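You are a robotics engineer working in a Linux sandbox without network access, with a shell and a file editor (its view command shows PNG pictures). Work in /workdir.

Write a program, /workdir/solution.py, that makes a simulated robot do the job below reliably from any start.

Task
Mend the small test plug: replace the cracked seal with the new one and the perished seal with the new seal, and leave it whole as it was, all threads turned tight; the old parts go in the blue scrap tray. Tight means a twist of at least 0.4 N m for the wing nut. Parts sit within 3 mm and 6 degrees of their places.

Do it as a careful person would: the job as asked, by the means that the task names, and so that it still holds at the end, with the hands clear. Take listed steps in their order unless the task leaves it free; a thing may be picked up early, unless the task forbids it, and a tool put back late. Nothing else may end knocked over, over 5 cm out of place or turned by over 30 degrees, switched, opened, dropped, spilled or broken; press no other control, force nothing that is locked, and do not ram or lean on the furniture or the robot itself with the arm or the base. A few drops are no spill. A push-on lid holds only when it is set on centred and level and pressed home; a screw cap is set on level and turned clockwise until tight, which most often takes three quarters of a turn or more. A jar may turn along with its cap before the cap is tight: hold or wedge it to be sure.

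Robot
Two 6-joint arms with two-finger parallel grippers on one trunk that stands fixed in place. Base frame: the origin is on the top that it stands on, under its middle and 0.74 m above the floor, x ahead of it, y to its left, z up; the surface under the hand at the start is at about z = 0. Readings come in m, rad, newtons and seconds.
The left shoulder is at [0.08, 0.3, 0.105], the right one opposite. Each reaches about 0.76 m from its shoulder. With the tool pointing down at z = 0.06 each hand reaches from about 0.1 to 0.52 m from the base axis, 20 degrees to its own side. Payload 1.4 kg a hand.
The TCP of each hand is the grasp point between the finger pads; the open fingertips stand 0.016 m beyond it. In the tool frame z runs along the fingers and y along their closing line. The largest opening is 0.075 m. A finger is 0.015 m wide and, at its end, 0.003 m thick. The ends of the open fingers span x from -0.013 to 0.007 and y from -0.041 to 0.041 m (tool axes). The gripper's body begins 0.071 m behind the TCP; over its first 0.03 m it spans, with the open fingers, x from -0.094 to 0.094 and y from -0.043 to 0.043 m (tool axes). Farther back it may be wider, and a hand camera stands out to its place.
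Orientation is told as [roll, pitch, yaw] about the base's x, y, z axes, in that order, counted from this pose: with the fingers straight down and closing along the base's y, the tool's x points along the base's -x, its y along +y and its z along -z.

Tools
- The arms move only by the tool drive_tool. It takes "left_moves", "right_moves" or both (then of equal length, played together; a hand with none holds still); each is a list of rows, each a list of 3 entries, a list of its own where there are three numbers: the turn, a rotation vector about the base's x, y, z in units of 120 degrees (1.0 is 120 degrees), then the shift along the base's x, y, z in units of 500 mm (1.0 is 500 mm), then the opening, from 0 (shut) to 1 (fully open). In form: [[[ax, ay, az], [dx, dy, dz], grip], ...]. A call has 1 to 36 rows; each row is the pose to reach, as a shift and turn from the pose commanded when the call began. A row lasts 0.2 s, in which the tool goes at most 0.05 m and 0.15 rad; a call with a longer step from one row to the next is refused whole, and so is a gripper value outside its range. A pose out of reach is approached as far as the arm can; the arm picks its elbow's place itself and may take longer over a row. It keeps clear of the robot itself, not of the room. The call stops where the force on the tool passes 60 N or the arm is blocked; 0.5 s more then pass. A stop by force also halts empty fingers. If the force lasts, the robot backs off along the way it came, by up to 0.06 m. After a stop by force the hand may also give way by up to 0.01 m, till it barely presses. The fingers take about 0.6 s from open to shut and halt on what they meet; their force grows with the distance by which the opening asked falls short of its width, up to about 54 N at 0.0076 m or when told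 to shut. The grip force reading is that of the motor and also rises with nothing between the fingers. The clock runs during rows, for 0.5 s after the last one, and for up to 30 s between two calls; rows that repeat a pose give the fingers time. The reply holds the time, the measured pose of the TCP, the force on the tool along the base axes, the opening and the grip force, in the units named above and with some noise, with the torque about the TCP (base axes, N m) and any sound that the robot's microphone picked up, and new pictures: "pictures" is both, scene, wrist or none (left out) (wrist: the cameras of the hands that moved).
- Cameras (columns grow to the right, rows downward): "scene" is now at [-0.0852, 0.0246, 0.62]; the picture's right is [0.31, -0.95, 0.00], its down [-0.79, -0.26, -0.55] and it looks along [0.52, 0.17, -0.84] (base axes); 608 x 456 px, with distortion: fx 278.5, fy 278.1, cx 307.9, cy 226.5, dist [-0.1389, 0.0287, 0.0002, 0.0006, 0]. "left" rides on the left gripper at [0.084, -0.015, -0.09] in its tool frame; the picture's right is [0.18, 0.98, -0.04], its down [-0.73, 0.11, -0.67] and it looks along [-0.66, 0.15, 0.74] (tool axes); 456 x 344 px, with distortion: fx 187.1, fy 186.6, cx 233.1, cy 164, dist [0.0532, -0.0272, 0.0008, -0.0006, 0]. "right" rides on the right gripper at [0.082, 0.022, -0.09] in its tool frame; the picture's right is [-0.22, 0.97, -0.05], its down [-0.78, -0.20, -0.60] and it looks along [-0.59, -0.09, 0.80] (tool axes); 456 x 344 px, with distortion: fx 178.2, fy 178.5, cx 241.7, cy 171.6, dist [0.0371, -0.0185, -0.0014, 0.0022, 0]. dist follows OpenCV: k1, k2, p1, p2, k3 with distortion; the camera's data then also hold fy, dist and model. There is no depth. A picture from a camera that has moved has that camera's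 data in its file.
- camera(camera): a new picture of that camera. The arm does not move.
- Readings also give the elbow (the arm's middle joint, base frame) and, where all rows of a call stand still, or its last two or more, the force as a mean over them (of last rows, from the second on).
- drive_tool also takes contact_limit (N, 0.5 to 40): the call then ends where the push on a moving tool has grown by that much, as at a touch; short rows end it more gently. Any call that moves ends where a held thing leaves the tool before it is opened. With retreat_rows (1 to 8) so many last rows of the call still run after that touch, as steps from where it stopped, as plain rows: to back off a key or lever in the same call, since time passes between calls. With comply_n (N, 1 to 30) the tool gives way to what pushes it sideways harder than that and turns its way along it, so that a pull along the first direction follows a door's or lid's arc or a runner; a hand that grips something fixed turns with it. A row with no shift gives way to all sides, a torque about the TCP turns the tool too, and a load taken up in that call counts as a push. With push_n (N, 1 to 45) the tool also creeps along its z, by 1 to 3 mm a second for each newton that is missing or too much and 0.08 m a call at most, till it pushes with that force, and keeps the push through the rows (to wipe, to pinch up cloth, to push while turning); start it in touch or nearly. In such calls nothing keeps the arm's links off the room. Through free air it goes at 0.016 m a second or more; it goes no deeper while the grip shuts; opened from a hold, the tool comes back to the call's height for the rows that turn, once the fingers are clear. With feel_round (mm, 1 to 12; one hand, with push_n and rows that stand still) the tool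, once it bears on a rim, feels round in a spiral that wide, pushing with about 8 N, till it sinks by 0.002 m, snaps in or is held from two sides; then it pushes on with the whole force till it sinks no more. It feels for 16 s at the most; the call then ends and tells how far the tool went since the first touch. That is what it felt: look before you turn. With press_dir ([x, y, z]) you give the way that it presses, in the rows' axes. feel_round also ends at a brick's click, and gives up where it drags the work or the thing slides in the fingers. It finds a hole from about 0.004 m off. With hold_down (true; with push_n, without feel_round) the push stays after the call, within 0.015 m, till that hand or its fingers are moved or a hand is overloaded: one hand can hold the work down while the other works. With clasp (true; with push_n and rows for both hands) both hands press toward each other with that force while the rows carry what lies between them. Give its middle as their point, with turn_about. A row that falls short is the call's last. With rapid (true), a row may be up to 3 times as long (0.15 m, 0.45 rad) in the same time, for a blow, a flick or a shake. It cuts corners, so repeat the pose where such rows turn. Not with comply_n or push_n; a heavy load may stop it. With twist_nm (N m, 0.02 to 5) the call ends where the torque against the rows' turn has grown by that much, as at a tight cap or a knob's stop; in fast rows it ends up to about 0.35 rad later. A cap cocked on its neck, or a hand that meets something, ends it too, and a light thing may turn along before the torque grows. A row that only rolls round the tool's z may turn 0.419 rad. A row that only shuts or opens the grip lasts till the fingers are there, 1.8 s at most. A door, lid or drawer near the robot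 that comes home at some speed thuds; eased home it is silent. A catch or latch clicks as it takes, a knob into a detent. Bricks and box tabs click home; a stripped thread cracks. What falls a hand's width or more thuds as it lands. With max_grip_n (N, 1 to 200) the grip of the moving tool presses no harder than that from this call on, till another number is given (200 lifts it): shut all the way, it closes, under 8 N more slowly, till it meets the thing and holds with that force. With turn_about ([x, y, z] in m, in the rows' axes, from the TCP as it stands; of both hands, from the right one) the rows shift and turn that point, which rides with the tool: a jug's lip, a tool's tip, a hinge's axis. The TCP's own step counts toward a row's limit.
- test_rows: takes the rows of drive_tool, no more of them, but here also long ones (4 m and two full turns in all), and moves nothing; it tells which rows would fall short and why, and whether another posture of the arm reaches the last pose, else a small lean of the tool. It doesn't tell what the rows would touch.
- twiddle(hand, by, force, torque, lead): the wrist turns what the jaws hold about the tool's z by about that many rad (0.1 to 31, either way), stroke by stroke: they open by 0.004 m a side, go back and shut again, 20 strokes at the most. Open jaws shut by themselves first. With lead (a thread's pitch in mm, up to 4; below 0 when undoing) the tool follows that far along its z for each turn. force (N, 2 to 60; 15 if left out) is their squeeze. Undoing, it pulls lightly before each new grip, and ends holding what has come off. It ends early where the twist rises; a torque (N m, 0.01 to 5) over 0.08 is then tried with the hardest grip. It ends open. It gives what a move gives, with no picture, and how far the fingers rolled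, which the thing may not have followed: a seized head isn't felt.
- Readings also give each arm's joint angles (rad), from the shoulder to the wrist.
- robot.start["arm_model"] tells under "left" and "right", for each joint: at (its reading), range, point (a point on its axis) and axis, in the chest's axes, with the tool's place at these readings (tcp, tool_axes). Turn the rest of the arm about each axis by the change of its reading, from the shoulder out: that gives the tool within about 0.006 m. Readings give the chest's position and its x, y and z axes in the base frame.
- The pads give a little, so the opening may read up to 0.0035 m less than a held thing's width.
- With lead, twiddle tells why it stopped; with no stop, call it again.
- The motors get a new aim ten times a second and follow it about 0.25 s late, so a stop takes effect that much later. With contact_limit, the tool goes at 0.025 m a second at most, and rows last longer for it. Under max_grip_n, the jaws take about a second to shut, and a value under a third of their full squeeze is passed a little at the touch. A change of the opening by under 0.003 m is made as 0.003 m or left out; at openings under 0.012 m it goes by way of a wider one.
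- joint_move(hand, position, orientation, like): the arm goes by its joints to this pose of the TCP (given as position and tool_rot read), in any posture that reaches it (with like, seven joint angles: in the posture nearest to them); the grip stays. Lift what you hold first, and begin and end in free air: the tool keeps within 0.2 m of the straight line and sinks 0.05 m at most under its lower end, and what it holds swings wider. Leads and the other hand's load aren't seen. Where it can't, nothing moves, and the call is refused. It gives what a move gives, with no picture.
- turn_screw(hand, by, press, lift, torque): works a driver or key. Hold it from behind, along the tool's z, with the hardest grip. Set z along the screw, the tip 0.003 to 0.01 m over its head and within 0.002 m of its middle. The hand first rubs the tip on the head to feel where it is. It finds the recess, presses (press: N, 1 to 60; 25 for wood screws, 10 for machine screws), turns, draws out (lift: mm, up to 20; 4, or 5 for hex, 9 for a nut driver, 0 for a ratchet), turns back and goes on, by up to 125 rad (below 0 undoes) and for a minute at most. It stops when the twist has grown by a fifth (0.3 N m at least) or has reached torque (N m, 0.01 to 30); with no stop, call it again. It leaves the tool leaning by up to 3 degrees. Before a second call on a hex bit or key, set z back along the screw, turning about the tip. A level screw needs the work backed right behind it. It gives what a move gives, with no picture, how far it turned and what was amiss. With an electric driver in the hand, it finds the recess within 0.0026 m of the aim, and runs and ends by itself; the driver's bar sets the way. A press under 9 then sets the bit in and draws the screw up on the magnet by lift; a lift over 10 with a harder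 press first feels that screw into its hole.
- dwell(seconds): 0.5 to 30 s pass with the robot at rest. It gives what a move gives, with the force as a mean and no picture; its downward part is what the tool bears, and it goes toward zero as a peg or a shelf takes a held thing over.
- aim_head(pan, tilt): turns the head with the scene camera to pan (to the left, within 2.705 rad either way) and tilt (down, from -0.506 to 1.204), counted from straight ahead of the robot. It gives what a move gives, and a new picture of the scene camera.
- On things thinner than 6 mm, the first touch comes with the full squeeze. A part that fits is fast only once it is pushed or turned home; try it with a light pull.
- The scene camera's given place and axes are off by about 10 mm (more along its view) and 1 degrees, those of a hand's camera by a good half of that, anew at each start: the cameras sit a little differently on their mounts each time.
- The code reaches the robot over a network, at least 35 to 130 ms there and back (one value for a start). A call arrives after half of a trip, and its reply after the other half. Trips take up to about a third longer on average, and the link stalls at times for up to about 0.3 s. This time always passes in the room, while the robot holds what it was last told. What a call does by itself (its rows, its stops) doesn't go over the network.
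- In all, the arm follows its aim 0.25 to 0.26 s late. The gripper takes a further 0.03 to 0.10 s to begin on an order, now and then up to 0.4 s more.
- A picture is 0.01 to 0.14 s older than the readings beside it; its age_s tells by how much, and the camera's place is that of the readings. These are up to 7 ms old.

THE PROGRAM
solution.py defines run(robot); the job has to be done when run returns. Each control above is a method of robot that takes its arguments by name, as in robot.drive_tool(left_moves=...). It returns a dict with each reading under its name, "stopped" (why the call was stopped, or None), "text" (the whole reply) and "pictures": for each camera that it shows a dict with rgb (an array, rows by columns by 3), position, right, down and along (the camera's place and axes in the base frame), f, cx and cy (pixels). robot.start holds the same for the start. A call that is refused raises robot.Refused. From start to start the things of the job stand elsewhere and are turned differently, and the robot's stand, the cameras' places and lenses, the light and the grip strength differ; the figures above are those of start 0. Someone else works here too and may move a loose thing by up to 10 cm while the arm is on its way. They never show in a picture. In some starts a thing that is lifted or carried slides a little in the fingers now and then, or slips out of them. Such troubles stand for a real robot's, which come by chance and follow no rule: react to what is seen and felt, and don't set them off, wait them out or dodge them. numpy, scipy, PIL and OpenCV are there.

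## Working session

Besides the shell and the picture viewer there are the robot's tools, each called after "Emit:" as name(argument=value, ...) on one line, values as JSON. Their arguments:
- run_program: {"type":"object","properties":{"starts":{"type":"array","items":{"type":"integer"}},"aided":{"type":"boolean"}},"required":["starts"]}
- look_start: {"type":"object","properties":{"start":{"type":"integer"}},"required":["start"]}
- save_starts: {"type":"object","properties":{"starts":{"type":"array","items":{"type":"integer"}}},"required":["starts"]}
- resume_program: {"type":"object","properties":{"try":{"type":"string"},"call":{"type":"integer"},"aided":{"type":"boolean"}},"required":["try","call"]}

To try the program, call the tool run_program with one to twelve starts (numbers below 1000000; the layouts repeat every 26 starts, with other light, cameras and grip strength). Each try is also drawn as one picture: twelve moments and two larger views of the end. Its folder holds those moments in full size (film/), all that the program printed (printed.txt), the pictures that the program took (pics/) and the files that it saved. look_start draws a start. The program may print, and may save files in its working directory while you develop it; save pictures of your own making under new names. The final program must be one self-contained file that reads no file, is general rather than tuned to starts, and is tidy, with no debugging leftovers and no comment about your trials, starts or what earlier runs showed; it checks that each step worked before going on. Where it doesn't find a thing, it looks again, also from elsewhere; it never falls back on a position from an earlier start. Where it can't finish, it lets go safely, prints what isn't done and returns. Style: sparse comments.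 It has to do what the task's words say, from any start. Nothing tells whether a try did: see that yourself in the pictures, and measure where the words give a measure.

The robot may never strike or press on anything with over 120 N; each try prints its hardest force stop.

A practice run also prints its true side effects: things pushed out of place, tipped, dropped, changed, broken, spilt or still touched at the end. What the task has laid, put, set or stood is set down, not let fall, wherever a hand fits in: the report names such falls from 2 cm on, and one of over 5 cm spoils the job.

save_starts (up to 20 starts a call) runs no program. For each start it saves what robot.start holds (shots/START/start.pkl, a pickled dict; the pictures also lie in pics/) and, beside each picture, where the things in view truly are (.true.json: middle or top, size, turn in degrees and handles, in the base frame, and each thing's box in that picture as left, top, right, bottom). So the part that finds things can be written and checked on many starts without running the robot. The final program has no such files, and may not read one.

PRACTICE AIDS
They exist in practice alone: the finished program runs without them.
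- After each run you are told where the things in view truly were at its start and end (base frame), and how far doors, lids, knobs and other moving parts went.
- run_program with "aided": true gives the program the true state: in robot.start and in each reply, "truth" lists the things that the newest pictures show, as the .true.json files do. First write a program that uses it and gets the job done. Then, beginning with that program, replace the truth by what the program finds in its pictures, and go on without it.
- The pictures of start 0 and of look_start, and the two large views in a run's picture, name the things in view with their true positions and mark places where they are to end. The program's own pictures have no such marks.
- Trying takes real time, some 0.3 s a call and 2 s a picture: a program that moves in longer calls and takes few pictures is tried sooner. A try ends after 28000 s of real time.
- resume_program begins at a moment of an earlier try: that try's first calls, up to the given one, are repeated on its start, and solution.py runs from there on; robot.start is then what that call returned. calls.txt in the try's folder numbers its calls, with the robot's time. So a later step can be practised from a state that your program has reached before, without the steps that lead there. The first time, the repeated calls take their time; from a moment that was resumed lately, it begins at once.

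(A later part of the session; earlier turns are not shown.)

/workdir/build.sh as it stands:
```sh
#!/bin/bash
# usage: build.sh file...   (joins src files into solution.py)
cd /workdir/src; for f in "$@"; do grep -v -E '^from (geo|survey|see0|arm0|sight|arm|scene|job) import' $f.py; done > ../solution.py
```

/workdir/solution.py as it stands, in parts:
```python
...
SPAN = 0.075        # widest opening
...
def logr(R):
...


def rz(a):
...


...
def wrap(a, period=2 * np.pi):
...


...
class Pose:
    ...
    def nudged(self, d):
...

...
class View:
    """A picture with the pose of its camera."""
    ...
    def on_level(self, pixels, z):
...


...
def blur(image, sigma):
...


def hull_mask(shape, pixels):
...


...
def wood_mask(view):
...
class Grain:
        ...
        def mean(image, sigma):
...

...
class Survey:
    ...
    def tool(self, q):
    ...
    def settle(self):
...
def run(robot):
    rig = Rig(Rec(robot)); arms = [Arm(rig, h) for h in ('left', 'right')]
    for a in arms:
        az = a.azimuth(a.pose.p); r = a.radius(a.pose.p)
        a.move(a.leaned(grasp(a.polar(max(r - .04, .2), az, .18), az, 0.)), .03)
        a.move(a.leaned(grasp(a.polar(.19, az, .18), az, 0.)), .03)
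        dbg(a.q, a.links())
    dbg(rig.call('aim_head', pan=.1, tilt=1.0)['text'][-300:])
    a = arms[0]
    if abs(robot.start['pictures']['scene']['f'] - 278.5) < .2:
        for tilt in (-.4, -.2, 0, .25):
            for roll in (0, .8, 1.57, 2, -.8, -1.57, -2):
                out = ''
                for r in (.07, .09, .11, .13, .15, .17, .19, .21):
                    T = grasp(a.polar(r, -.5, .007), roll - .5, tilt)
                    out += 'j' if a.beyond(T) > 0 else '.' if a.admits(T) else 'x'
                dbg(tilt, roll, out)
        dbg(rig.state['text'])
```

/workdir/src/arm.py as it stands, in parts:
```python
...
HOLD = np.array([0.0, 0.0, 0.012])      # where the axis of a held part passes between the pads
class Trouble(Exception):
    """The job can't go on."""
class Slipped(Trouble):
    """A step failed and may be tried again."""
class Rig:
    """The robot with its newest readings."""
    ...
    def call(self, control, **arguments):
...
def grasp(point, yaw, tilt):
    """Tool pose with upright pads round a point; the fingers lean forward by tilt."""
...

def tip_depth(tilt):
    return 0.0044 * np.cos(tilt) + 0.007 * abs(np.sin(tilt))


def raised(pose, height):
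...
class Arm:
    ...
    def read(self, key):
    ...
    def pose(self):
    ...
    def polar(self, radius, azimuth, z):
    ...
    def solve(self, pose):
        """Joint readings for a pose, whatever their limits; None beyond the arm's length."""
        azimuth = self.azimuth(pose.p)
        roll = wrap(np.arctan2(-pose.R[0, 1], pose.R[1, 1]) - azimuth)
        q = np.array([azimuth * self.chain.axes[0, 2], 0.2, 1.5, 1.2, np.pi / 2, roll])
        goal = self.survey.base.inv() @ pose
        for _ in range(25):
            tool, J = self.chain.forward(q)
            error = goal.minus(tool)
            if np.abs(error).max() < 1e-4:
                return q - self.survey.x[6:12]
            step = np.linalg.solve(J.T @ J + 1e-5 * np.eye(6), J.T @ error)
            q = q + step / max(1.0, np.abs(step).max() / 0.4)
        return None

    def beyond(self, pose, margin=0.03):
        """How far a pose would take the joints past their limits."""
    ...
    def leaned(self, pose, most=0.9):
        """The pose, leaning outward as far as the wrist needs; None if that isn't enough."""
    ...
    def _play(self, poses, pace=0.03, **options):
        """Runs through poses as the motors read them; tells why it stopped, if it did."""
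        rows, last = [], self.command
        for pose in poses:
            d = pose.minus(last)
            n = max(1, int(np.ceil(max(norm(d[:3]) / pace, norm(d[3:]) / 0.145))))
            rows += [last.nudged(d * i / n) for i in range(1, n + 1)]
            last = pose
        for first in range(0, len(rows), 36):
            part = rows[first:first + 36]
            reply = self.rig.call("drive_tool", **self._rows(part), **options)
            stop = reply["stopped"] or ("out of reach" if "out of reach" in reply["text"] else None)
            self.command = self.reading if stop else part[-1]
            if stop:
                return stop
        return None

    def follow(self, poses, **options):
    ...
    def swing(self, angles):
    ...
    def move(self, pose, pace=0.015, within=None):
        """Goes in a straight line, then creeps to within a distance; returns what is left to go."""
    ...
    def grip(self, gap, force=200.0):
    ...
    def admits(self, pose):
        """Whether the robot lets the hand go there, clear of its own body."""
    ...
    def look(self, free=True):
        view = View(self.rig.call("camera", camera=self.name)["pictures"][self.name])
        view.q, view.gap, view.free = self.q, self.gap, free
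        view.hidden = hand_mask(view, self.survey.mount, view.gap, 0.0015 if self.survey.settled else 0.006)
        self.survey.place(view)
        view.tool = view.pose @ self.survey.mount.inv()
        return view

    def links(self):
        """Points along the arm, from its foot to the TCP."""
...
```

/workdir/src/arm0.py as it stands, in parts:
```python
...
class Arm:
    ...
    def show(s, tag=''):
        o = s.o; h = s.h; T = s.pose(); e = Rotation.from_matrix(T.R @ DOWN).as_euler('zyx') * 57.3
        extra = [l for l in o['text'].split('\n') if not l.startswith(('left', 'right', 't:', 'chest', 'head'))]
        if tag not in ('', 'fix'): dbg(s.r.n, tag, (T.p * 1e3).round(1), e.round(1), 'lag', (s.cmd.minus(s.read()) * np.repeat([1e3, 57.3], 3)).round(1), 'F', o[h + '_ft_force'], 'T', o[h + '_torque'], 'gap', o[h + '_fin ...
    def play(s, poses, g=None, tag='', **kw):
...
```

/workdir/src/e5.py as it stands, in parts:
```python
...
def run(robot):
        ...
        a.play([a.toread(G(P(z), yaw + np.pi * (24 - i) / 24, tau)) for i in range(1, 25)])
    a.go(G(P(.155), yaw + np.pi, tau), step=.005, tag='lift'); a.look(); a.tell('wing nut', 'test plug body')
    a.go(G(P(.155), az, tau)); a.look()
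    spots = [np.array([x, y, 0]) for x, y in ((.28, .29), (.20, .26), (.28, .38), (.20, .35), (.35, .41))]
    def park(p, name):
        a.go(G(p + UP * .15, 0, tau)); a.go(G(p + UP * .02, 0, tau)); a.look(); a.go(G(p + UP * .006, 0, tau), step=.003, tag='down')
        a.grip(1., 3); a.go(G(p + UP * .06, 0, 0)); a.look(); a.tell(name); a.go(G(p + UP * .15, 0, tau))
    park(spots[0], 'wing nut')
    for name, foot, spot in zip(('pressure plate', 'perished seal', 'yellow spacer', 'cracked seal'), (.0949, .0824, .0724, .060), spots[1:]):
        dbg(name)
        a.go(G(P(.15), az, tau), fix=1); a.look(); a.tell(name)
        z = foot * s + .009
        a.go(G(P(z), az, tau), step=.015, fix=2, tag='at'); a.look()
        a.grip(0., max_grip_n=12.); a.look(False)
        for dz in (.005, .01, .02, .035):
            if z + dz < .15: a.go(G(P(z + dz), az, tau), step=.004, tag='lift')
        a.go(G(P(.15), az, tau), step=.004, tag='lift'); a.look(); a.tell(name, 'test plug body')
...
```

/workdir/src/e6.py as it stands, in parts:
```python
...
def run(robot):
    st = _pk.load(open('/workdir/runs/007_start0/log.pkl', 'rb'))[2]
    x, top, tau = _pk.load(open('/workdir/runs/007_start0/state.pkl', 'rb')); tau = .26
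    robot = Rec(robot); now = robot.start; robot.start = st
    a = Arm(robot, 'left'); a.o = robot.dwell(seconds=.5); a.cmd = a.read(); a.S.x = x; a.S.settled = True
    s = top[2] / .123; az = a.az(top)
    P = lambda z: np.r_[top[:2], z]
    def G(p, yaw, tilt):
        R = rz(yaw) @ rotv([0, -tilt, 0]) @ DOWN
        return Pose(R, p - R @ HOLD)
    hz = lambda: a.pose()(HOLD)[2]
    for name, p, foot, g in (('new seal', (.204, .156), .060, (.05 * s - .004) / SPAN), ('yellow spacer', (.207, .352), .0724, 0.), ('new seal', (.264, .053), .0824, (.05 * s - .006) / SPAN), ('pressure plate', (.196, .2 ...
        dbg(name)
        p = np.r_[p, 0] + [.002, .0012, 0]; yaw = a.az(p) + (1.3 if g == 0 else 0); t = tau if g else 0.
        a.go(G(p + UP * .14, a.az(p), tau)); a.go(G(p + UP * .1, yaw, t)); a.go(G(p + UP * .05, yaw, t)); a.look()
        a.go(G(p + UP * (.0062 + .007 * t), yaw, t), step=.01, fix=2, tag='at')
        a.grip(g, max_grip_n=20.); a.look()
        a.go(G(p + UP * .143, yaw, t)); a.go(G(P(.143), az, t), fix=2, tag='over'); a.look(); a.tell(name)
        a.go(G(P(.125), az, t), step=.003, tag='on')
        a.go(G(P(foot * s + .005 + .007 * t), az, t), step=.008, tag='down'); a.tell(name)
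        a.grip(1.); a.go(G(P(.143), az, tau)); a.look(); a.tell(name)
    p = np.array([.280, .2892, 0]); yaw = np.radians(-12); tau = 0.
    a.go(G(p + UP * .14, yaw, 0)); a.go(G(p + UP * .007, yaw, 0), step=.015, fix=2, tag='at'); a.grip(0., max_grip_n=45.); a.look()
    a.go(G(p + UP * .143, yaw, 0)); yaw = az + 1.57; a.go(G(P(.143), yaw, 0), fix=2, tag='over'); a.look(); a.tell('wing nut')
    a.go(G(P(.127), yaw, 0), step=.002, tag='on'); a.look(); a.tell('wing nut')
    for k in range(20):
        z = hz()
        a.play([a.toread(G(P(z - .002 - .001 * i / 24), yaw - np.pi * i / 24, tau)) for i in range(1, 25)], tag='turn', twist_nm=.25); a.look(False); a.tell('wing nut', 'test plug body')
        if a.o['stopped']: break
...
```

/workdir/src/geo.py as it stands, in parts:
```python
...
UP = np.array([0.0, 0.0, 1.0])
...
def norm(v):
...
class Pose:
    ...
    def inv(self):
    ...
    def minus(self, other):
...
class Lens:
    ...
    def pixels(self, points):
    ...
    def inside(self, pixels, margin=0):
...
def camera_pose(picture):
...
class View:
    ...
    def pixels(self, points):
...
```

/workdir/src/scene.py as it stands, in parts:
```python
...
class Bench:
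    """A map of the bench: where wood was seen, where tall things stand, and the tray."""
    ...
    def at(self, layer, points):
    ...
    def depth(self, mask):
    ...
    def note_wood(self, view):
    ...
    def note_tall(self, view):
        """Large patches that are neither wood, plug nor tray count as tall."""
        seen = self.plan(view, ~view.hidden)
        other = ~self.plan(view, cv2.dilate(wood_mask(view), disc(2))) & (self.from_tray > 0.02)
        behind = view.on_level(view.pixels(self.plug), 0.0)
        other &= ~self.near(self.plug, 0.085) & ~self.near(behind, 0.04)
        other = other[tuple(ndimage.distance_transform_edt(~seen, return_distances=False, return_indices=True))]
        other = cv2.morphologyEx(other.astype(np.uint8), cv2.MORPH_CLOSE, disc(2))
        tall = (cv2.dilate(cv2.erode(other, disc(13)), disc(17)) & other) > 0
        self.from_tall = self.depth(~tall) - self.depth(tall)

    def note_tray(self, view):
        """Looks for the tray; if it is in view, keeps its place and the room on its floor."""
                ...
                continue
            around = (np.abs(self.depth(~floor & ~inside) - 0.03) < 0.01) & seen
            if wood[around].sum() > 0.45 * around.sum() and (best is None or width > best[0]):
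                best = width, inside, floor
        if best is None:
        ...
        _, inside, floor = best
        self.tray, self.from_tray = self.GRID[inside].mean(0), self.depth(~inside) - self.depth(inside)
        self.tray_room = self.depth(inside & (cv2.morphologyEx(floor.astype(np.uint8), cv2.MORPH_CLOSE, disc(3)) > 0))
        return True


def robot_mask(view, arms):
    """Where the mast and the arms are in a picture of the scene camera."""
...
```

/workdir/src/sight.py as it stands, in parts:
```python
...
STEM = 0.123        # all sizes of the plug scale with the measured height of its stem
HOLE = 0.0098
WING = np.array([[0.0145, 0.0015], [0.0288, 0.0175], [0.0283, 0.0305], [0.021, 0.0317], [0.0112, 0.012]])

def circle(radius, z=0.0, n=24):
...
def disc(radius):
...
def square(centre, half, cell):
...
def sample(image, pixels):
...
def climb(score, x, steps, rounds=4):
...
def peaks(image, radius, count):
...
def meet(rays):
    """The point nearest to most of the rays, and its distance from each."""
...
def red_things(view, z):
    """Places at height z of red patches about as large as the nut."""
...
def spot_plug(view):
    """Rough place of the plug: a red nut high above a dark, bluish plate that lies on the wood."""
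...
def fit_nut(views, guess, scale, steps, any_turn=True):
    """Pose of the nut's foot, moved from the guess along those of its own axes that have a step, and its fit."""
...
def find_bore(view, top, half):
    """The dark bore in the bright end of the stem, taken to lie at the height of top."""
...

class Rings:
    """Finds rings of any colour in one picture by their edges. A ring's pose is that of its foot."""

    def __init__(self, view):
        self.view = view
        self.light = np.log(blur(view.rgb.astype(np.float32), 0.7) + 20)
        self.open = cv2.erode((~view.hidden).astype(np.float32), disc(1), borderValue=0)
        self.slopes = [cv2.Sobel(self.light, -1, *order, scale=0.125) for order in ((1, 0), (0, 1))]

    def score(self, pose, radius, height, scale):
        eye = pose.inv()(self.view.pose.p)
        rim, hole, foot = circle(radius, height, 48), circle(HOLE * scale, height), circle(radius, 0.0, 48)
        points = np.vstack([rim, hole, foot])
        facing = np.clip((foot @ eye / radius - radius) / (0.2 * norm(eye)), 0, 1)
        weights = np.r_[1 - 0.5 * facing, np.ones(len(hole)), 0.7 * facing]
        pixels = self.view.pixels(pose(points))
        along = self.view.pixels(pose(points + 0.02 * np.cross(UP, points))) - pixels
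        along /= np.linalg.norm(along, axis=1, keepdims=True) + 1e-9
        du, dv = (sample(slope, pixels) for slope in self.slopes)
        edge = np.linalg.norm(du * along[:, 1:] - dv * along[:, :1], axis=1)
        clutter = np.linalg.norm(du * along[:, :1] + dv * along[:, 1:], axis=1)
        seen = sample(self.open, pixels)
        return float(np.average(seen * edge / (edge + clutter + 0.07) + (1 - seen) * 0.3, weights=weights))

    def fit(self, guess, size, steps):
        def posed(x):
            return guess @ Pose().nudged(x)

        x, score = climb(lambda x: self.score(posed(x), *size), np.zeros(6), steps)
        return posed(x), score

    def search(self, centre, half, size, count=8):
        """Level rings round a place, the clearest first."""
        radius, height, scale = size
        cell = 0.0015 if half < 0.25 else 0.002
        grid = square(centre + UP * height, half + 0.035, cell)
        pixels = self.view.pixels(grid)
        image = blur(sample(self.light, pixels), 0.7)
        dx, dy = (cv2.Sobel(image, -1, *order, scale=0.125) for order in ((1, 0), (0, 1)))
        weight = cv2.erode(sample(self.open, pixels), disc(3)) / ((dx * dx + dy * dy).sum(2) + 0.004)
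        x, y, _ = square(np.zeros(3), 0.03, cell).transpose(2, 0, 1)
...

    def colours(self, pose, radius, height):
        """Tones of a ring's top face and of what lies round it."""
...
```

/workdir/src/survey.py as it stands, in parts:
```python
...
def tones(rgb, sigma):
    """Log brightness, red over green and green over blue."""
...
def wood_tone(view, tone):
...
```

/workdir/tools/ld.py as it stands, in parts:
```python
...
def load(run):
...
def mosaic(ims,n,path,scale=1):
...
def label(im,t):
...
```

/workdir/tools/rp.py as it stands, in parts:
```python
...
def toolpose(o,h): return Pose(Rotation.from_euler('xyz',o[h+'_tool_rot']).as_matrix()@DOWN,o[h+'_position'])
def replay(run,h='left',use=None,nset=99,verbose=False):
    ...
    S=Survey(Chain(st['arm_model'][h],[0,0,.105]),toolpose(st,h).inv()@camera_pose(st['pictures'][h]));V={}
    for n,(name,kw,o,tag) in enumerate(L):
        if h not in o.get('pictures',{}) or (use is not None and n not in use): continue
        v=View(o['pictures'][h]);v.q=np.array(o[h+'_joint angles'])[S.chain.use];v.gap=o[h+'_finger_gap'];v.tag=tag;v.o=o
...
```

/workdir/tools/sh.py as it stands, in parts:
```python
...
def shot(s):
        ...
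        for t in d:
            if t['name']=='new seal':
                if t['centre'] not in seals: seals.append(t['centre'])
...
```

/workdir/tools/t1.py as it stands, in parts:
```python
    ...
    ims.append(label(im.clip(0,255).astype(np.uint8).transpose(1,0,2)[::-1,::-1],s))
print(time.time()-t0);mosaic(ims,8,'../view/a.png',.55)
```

View /workdir/view/a.png

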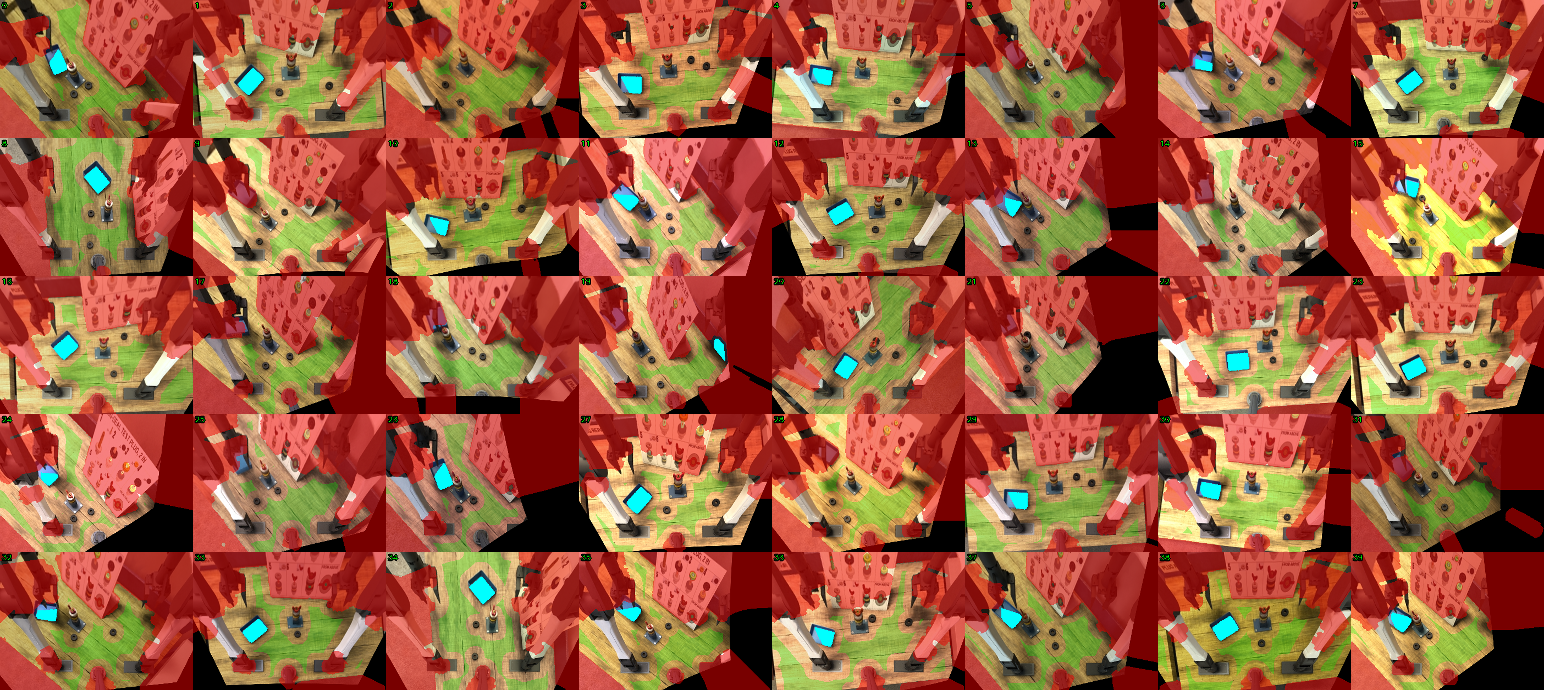

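```bash
cd /workdir/tools && cat > t2.py <<'E'
from rp import *
from sight import *
L,S,V=replay('007_start0',use=range(1,999),nset=9)
top=pickle.load(open('/workdir/runs/007_start0/state.pkl','rb'))[1];s=top[2]/STEM
SZ={'new seal':(.025,.01245),'perished seal':(.025,.01245),'cracked seal':(.025,.01245),'yellow spacer':(.024,.01),'pressure plate':(.025,.01)}
ims=[]
for n,v in V.items():
    if n<170: continue
    R=Rings(v);tr=[t for t in v.o['truth'] if t['name'] in SZ]
    for t in tr:
        c=np.array(t['centre']);r,h=np.array(SZ[t['name']])*s
        if any(norm(np.array(o['centre'][:2])-c[:2])<.02 and 0<o['centre'][2]-c[2] for o in v.o['truth'] if o['name']!='test plug body'): continue
        if not v.lens.inside(v.pixels(c),30) or norm(c-v.pose.p)>.25: continue
        g=Pose(p=c-UP*h/2+[.0015,.001,0]);held=c[2]>.009 and not .06<c[2]<.11
        if c[2]<.009: g.p[2]=0;F=R.search(g.p,.04,(r,h,s));P,sc=F[0];x=F[1][1] if len(F)>1 else 0
        else: P,sc=R.fit(g,(r,h,s),[.001,.001,.001 if held else 0,0,0,0]);x=0
        rr=max(np.arange(-.002,.002,.0001),key=lambda d:R.score(P,r+d,h,s));hh=max(np.arange(.8,1.2,.01),key=lambda d:R.score(P,r,h,s*d))
        f,w=R.colours(P,r,h);print(n,t['name'][:8],int(c[2]*1e3),(P.p+UP*h/2-c)*1e3,'%.2f %.2f dr %.1f hole %.2f'%(sc,x,rr*1e3,hh),f-wood_tone(v,tones(v.rgb,1)),(f-w)[0].round(2))
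        im=cv2.resize(v.rgb,None,fx=3,fy=3,interpolation=cv2.INTER_CUBIC)
        for p in v.pixels(P(np.vstack([circle(r,h),circle(HOLE*s,h,12)]))): cv2.circle(im,tuple((p*3+1).round().astype(int)),1,(0,255,0),-1)
        ims.append(label(cv2.getRectSubPix(im,(260,260),tuple(v.pixels(P(UP*h))*3)),n))
mosaic(ims[::2][:18],6,'../view/a.png')
E
python3 t2.py
```

```text
Traceback (most recent call last):
  File "/workdir/tools/t2.py", line 3, in <module>
    L,S,V=replay('007_start0',use=range(1,999),nset=9)
          ~~~~~~^^^^^^^^^^^^^^^^^^^^^^^^^^^^^^^^^^^^^^
  File "/workdir/tools/rp.py", line 12, in replay
    v=View(o['pictures'][h]);v.q=np.array(o[h+'_joint angles'])[S.chain.use];v.gap=o[h+'_finger_gap'];v.tag=tag;v.o=o
                                          ~^^^^^^^^^^^^^^^^^^^
KeyError: 'left_joint angles'
```

View /workdir/view/a.png

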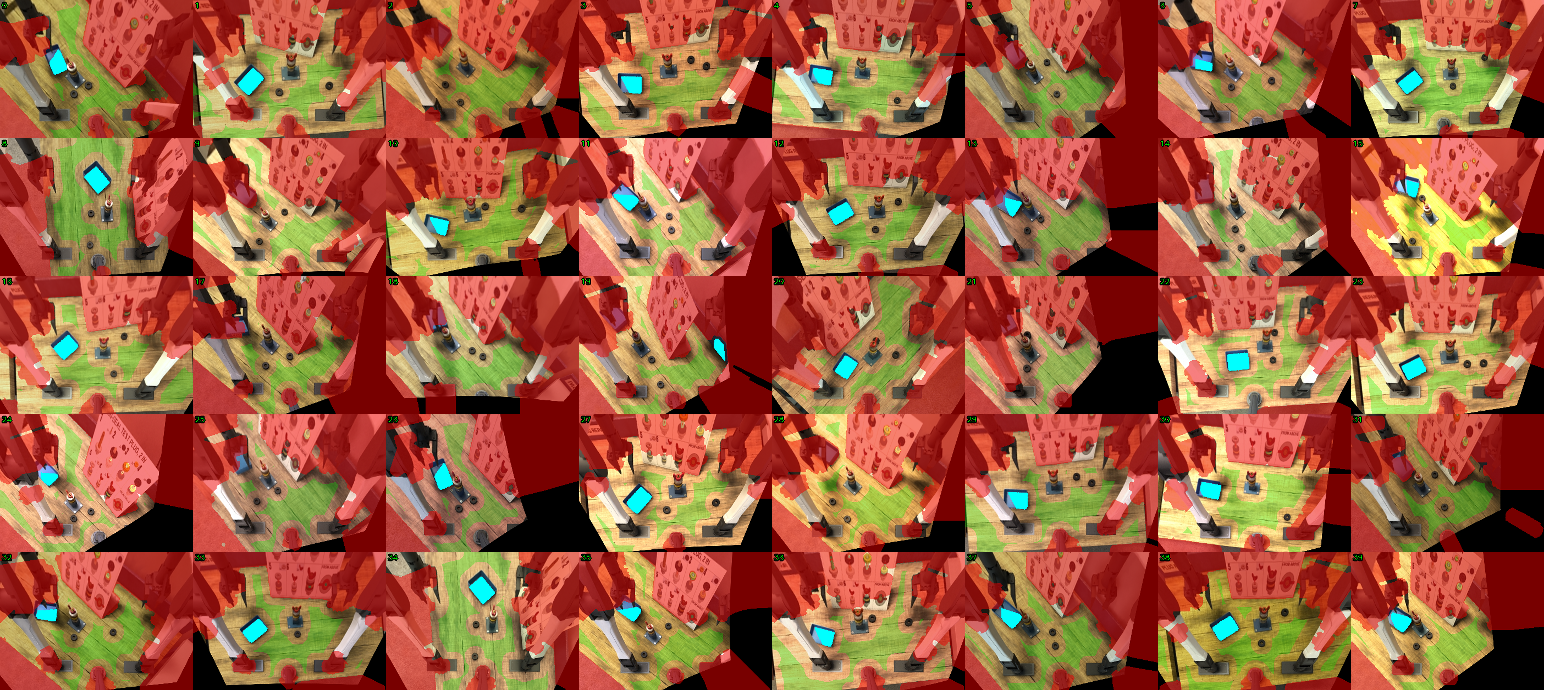

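```bash
cd /workdir/tools && python3 - <<'E'
s=open('rp.py').read()
s=s.replace("    for n,(name,kw,o,tag) in enumerate(L):\n","    state={}\n    for n,(name,kw,o,tag) in enumerate(L):\n        state.update({k:x for k,x in o.items() if k!='pictures'});o={**state,**o}\n")
open('rp.py','w').write(s)
from rp import *
L=load('007_start0');m=toolpose(L[0][2],'left').inv()@camera_pose(L[0][2]['pictures']['left'])
D=np.array([camera_pose(b[2]['pictures']['left']).minus(toolpose(a[2],'left')@m)*U for a,b in zip(L,L[1:]) if b[0]=='camera' and a[0]=='drive_tool'])
print(D.std(0),np.abs(D).max(0))
E
python3 t2.py
```

```text
[0.25 0.29 0.22 0.08 0.07 0.07] [1.   0.89 0.62 0.2  0.22 0.2 ]Traceback (most recent call last):
  File "/workdir/tools/t2.py", line 12, in <module>
    if any(norm(np.array(o['centre'][:2])-c[:2])<.02 and 0<o['centre'][2]-c[2] for o in v.o['truth'] if o['name']!='test plug body'): continue
       ~~~^^^^^^^^^^^^^^^^^^^^^^^^^^^^^^^^^^^^^^^^^^^^^^^^^^^^^^^^^^^^^^^^^^^^^^^^^^^^^^^^^^^^^^^^^^^^^^^^^^^^^^^^^^^^^^^^^^^^^^^^^^
  File "/workdir/tools/t2.py", line 12, in <genexpr>
    if any(norm(np.array(o['centre'][:2])-c[:2])<.02 and 0<o['centre'][2]-c[2] for o in v.o['truth'] if o['name']!='test plug body'): continue
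                         ~^^^^^^^^^^
KeyError: 'centre'
```

```bash
cd /workdir/tools && sed -i "s/if o\['name'\]!='test plug body')/if o['name']!='test plug body' and 'centre' in o)/; s/if t\['name'\] in SZ\]/if t['name'] in SZ and 'centre' in t]/" t2.py && python3 t2.py | awk 'NR%2==1'
```

```text
185 pressure 106 [1.62 2.   0.  ] 0.65 0.00 dr -0.5 hole 1.08 [-0.48 -0.11 -0.42] -0.56
189 pressure 106 [1.75 2.   0.  ] 0.68 0.00 dr -0.5 hole 1.08 [-0.69 -0.12 -0.41] -0.83
191 pressure 106 [2.62 2.   0.  ] 0.59 0.00 dr -0.7 hole 1.01 [-0.88 -0.12 -0.43] -0.86
200 new seal 7 [ 1.    3.   -0.46] 0.67 0.36 dr -0.1 hole 0.94 [-0.6  -0.15 -0.58] -0.74
204 new seal 7 [ 1.    2.5  -0.46] 0.69 0.35 dr -0.4 hole 0.96 [-0.71 -0.15 -0.58] -0.7
204 perished 94 [1.5 1.5 0. ] 0.30 0.00 dr -2.0 hole 0.80 [-4.65 -0.29 -0.58] 0.0
212 new seal 7 [ 2.    3.   -0.46] 0.68 0.36 dr -0.5 hole 0.99 [-1.16 -0.15 -0.57] -0.91
214 new seal 7 [ 2.    3.   -0.46] 0.68 0.35 dr -0.5 hole 0.99 [-1.15 -0.15 -0.59] -0.92
220 perished 148 [ 2.12  2.12 -1.62] 0.50 0.00 dr -0.8 hole 0.99 [-1.49  0.15 -0.35] -1.57
227 perished 7 [ 1.25  0.5  -0.46] 0.57 0.28 dr -0.1 hole 0.93 [-0.93  0.15 -0.38] -0.33
234 new seal 7 [ 2.25  3.25 -0.46] 0.68 0.34 dr -0.4 hole 0.95 [-1.13 -0.15 -0.58] -0.9
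236 new seal 7 [ 2.25  3.25 -0.46] 0.68 0.34 dr -0.4 hole 0.96 [-1.13 -0.15 -0.59] -0.92
242 yellow s 147 [ 3.25  0.88 -3.  ] 0.62 0.00 dr -0.1 hole 1.00 [-0.81  0.1   0.44] -0.92
245 pressure 5 [2.5  1.75 0.25] 0.68 0.28 dr -0.6 hole 0.99 [ 0.45 -0.14 -0.48] 0.48
249 yellow s 5 [2.5  0.5  0.25] 0.79 0.35 dr -0.4 hole 0.98 [0.11 0.05 0.02] 0.6
253 cracked  70 [0.88 1.75 0.  ] 0.53 0.00 dr 0.3 hole 1.04 [-0.67 -0.12 -0.52] -0.63
257 cracked  70 [-0.62  2.    0.  ] 0.51 0.00 dr 0.1 hole 0.89 [-0.7  -0.13 -0.53] -0.69
259 cracked  70 [0.38 1.   0.  ] 0.39 0.00 dr 1.4 hole 0.98 [-0.68 -0.13 -0.51] -0.22
268 cracked  19 [ 0.75  0.12 -0.38] 0.48 0.00 dr -0.2 hole 0.94 [-0.88 -0.13 -0.54] -0.44
```

View /workdir/view/a.png

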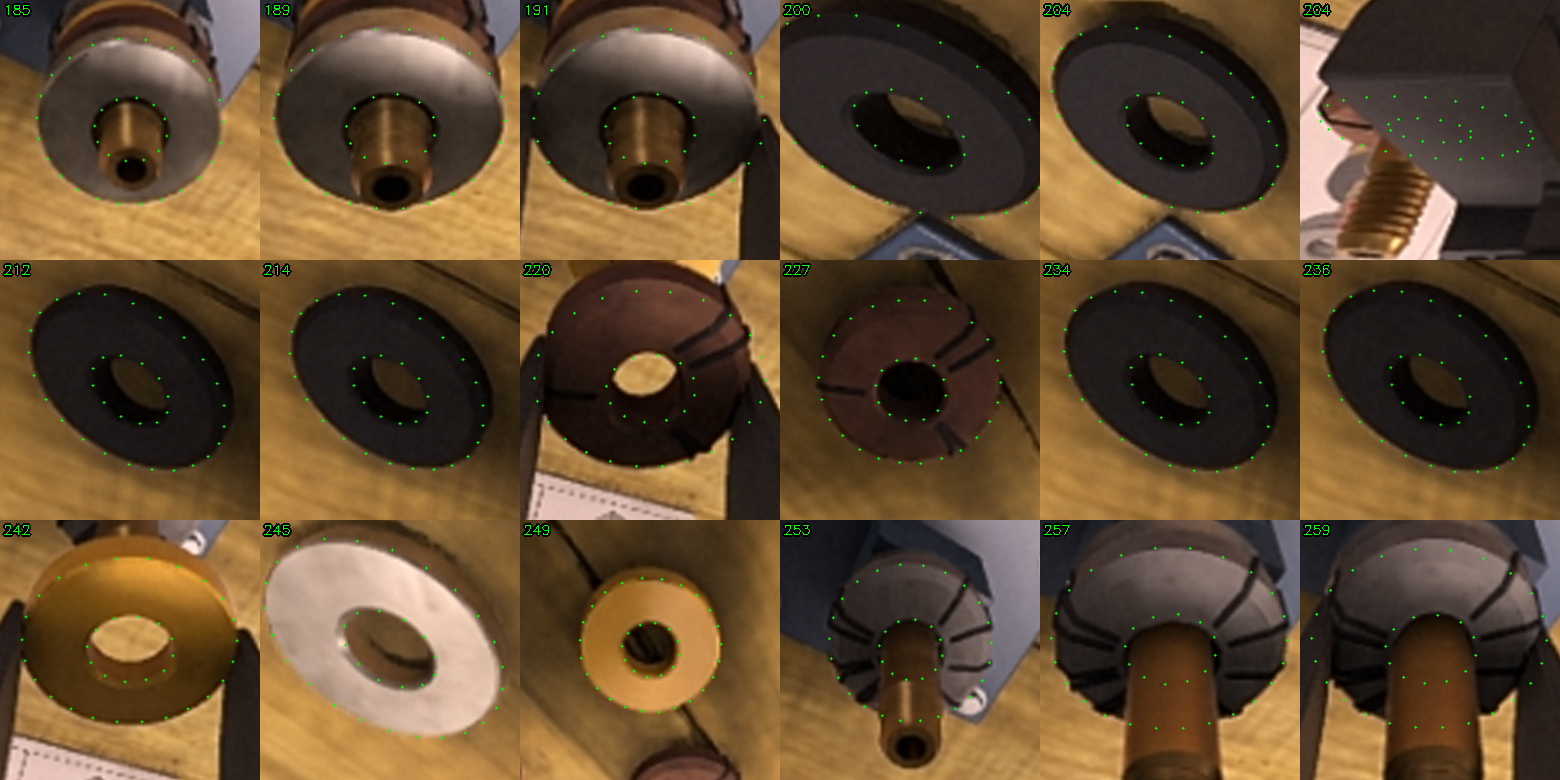

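```bash
cd /workdir && python3 - <<'E'
p='src/sight.py';s=open(p).read()
a=s.index('class Rings')
s=s[:a]+'''class Rings:
    """Finds rings of any colour in one picture by their edges. A ring's pose is that of its foot."""

    def __init__(self, view, covered=False):
        self.view, self.tone = view, tones(view.rgb, 0.5)
        self.wood = wood_tone(view, self.tone)
        self.light = np.log(blur(view.rgb.astype(np.float32), 0.7) + 20)
        self.open = cv2.erode((~(view.hidden | covered)).astype(np.float32), disc(1), borderValue=0)
        self.slopes = [cv2.Sobel(self.light, -1, *order, scale=0.125) for order in ((1, 0), (0, 1))]

    def score(self, pose, part, squash=0.0):
        eye = pose.inv()(self.view.pose.p)
        rim, foot = circle(part.radius, part.height - part.chamfer, 48), circle(part.radius, part.chamfer, 48)
        mouth, throat = circle(part.hole, part.height), circle(part.hole)
        facing = np.clip((foot[:, :2] @ eye[:2] / part.radius - part.radius) / (0.2 * norm(eye)), 0, 1)
        through = np.linalg.norm((throat + (eye - throat) * part.height / eye[2])[:, :2], axis=1) < part.hole
        weights = np.r_[1 - 0.6 * facing, 0.8 * facing, np.ones(len(mouth)), 0.8 * through]
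        points = np.vstack([rim, foot, mouth, throat])
        ahead = points + 0.02 * np.cross(UP, points)
        if squash:
            points, ahead = (p + squash * p * [0.35, -0.5, 0] / np.hypot(p[:, :1], p[:, 1:2]) for p in (points, ahead))
        pixels = self.view.pixels(pose(points))
        along = self.view.pixels(pose(ahead)) - pixels
        along /= np.linalg.norm(along, axis=1, keepdims=True) + 1e-9
        du, dv = (sample(slope, pixels) for slope in self.slopes)
        edge = np.linalg.norm(du * along[:, 1:] - dv * along[:, :1], axis=1)
        clutter = np.linalg.norm(du * along[:, :1] + dv * along[:, 1:], axis=1)
        seen = sample(self.open, pixels)
        return float(np.average(seen * edge / (edge + clutter + 0.07) + (1 - seen) * 0.3, weights=weights))

    def fit(self, guess, part, steps, squash=0.0):
        def posed(x):
            return guess @ Pose().nudged(x)

        x, score = climb(lambda x: self.score(posed(x), part, squash), np.zeros(6), steps)
        return posed(x), score

    def search(self, centre, half, part, count=8):
        """Level rings round a place, the clearest first."""
        cell = 0.0015 if half < 0.25 else 0.002
        grid = square(centre + UP * part.height, half + 0.035, cell)
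        pixels = self.view.pixels(grid)
        image = blur(sample(self.light, pixels), 0.7)
        dx, dy = (cv2.Sobel(image, -1, *order, scale=0.125) for order in ((1, 0), (0, 1)))
        weight = cv2.erode(sample(self.open, pixels), disc(3)) / ((dx * dx + dy * dy).sum(2) + 0.004)
        x, y, _ = square(np.zeros(3), 0.03, cell).transpose(2, 0, 1)
        r, angle = np.hypot(x, y), 2 * np.arctan2(y, x)
        kernel = np.exp(-((r - part.radius) / 0.002) ** 2) + np.exp(-((r - part.hole) / 0.002) ** 2)
        votes = (cv2.filter2D((dx * dx - dy * dy).sum(2) * weight, -1, kernel * np.cos(angle))
                 + cv2.filter2D(2 * (dx * dy).sum(2) * weight, -1, kernel * np.sin(angle)))
        votes[np.abs(grid - centre)[..., :2].max(2) > half] = 0
        found = [self.fit(Pose(p=grid[peak] - UP * part.height), part, [0.002, 0.002, 0, 0, 0, 0])
                 for peak in peaks(votes, 0.008 / cell, count)]
        found.sort(key=lambda ring: -ring[1])
        return [ring for i, ring in enumerate(found) if all(norm(ring[0].p - o.p) > 0.03 for o, _ in found[:i])]

    def _tones(self, points):
        pixels = self.view.pixels(points)
        seen = sample(self.open, pixels) > 0.9
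        return sample(self.tone, pixels)[seen] if seen.sum() > 5 else np.tile(self.wood, (6, 1))

    def kind(self, pose, part):
        """Tells the rings apart by the colour and the cracks of the top face."""
        face = self._tones(pose(circle(0.72 * part.radius, part.height, 120)))
        around = np.median(self._tones(pose(circle(1.7 * part.radius, n=36)))[:, 0])
        _, redder, yellower = np.median(face, 0) - self.wood
        _, cracks = ndimage.label(ndimage.grey_closing(face[:, 0], 9, mode="wrap") - face[:, 0] > 0.3)
        if yellower > -0.4 * self.wood[2] and redder > -0.1 and np.median(face[:, 0]) > around - 0.35:
            return "spacer"
        if cracks >= 2 or redder > 0.04:
            return "old seal"
        return "plate" if np.percentile(face[:, 0], 85) > around + 0.1 else "new seal"
'''
s=s.replace("HOLE = 0.0098\n","")
open(p,'w').write(s)

p='src/arm.py';s=open(p).read()
s=s.replace('''        view = View(self.rig.call("camera", camera=self.name)["pictures"][self.name])
        view.q''','''        self._play([self.command])
        view = View(self.rig.call("camera", camera=self.name)["pictures"][self.name])
        view.q''')
open(p,'w').write(s)

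p='src/scene.py';s=open(p).read()
s=s.replace('''        seen = self.plan(view, ~view.hidden)
        other = ~self.plan(view, cv2.dilate(wood_mask(view), disc(2))) & (self.from_tray > 0.02)
''','''        seen = self.plan(view, ~view.hidden)
        other = seen & ~self.plan(view, cv2.dilate(wood_mask(view), disc(2))) & (self.from_tray > 0.03)
        seen = (self.depth(seen) > 0.015) | (~seen & (self.wood | (self.from_tray < 0.03)))
''').replace("disc(13)), disc(17))","disc(13)), disc(20))").replace('''            around = (np.abs(self.depth(~floor & ~inside) - 0.03) < 0.01) & seen
            if wood[around].sum() > 0.45 * around.sum() and (best is None or width > best[0]):
''','''            around = np.abs(self.depth(~floor & ~inside) - 0.03) < 0.01
            on_wood = wood[around & seen].sum() > max(0.45 * seen[around].sum(), 0.3 * around.sum())
            if on_wood and (best is None or width > best[0]):
''').replace('''        self.tray, self.from_tray = self.GRID[inside].mean(0), self.depth(~inside) - self.depth(inside)
        self.tray_room = self.depth(inside & (cv2.morphologyEx(floor.astype(np.uint8), cv2.MORPH_CLOSE, disc(3)) > 0))
''','''        self.tray_room = self.depth(inside & (cv2.morphologyEx(floor.astype(np.uint8), cv2.MORPH_CLOSE, disc(3)) > 0))
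        if self.from_tray[inside].max() > 0.012 or inside.sum() > 0.85 * (self.from_tray < 0).sum():
            self.tray, self.from_tray = self.GRID[inside].mean(0), self.depth(~inside) - self.depth(inside)
''')
open(p,'w').write(s)
E
cat > src/hands.py <<'E'
from scene import *
from arm import *


class Part:
    """A part of the plug; its seat is the height of its foot on the plug."""

    SIZES = {"nut": (0.015, 0.032), "plate": (0.0248, 0.01), "spacer": (0.0238, 0.01),
             "old seal": (0.025, 0.01245), "new seal": (0.025, 0.01245)}

    def __init__(self, name, kind, seat, scale, fitted=True):
        self.name, self.kind, self.seat, self.fitted = name, kind, seat * scale, fitted
        self.radius, self.height = np.array(self.SIZES[kind]) * scale
        self.soft, self.hole = kind.endswith("seal"), 0.0097 * scale
        self.chamfer = (0.002 if self.soft else 0.0005) * scale
        self.squash = 0.005 if self.soft else 0.0
        self.pose = None        # where it was last seen lying loose


class Hands:
    """Finds, picks up, carries and sets down the loose parts."""

    TILTS = (0.0, 0.15, 0.3, 0.45, -0.2, -0.4)
    # Balls (x, y, z, radius) that cover the hand behind its fingertips.
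    BODY = np.array([[x, 0.0, -0.105, 0.043] for x in (-0.05, -0.01)] + [[0.085, 0.0, -0.1, 0.03]]
                    + [[x, side * y, z, r] for side in (-1, 1)
                       for x, y, z, r in ((-0.005, 0.042, -0.018, 0.01), (-0.015, 0.048, -0.045, 0.017),
                                          (-0.04, 0.04, -0.08, 0.025))])

    def __init__(self, robot):
        self.rig = Rig(robot)
        self.arms = [Arm(self.rig, name) for name in ("left", "right")]
        self.homes = {arm: arm.azimuth(arm.pose.p) for arm in self.arms}
        self.bench, self.parts = Bench(), []
        self.scale, self.plug_top = 1.0, 0.155
        self.arm = self.held = self.in_hand = self.looked_in_hand = None

    # Moving about

    def clearance(self, poses, gap, ignore=None):
        """Distance of the hand from known things, and from places that are only better avoided."""
        tips = [[0.0, side * (gap / 2 + 0.002), 0.011, 0.005] for side in (-1, 1)]
        load = [[*p, 0.012] for p in self.in_hand(circle(0.017, 0.01, 6))] if self.held else []
        balls = np.vstack([tips + load, self.BODY])
        points, r = np.array([pose(balls[:, :3]) for pose in poses]), balls[:, 3]
        z, bench = points[..., 2], self.bench

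        def outside(distance, top):
            return np.where((distance > 0) & (z > top), np.hypot(distance, z - top), np.maximum(distance, z - top)) - r

        def column(centre, radius, top):
            return outside(np.linalg.norm(points[..., :2] - centre[:2], axis=2) - radius, top)

        hard = [column(bench.plug, 0.03, self.plug_top), outside(np.abs(bench.at(bench.from_tray, points)), 0.032),
                np.where(r > 0.02, z - r, 1.0)]
        hard += [column(part.pose.p, 0.028, part.pose.p[2] + part.height) for part in self.parts
                 if part.pose and not part.fitted and part not in (ignore, self.held)]
        soft = [column(bench.plug, 0.07, 0.008), 0.25 * (bench.at(bench.from_tall, points) - r + 0.3 * z) + 0.012]
        soft += [np.linalg.norm(points - other.pose.p - UP * 0.1, axis=2) - r - 0.11
                 for other in self.arms if norm(other.pose.p - poses[0].p) > 0.1 and other is not self.arm]
        return np.min(hard, (0, 2)), np.min(soft, (0, 2))

    def travel(self, goal):
        """Swings the hand to a pose by the lowest way that keeps clear of things."""
        arm = self.arm
        start, goal = arm.pose, arm.leaned(goal)
        if goal is None:
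            raise Slipped("a place is out of reach")
        ways = [[goal]]
        low = max(start.p[2], goal.p[2])
        for z in [low] + [z for z in (0.11, 0.17, 0.205) if z > low + 0.005]:
            ways.append([arm.leaned(raised(pose, z - pose.p[2])) for pose in (start, goal)] + [goal])
        middle = (arm.azimuth(start.p) + arm.azimuth(goal.p)) / 2
        ways += [[ways[1][0], arm.leaned(grasp(arm.polar(0.22, middle, low), middle, 0.0)), ways[1][1], goal]]
        best = None
        for way in ways:
            if any(pose is None for pose in way):
                continue
            corners = [arm.q] + [arm.solve(pose) for pose in way]
            angles = np.vstack([np.linspace(a, b, int(np.abs((b - a) / [0.08, 0.1, 0.1, 0.12, 0.12, 0.12]).max()) + 2)[1:]
                                for a, b in zip(corners, corners[1:])])
            hard, soft = self.clearance([arm.survey.tool(q) for q in angles], arm.gap)
            cost = len(angles) + (np.maximum(0.025 - hard, 0) ** 2 / 3e-5 + np.maximum(0.02 - soft, 0) ** 2 / 1e-4).sum()
            cost += 1000 * (hard < 0.002).sum()
            if best is None or cost < best[0]:
                best = cost, angles
        arm.swing(best[1])

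    def home(self, arm):
        return arm.leaned(grasp(arm.polar(0.19, self.homes[arm], 0.18), self.homes[arm], 0.0))

    def rest(self):
        if self.arm:
            self.travel(self.home(self.arm))

    def use(self, arm):
        if arm is not self.arm:
            self.rest()
            self.arm = arm
        if not arm.survey.settled:
            self.survey()

    def look_from(self, point, roll=0.0, tilt=0.0):
        self.travel(grasp(point, self.arm.azimuth(point) + roll, tilt))
        return self.arm.look()

    def scene(self, pan=0.1):
        view = View(self.rig.call("aim_head", pan=pan, tilt=1.0)["pictures"]["scene"])
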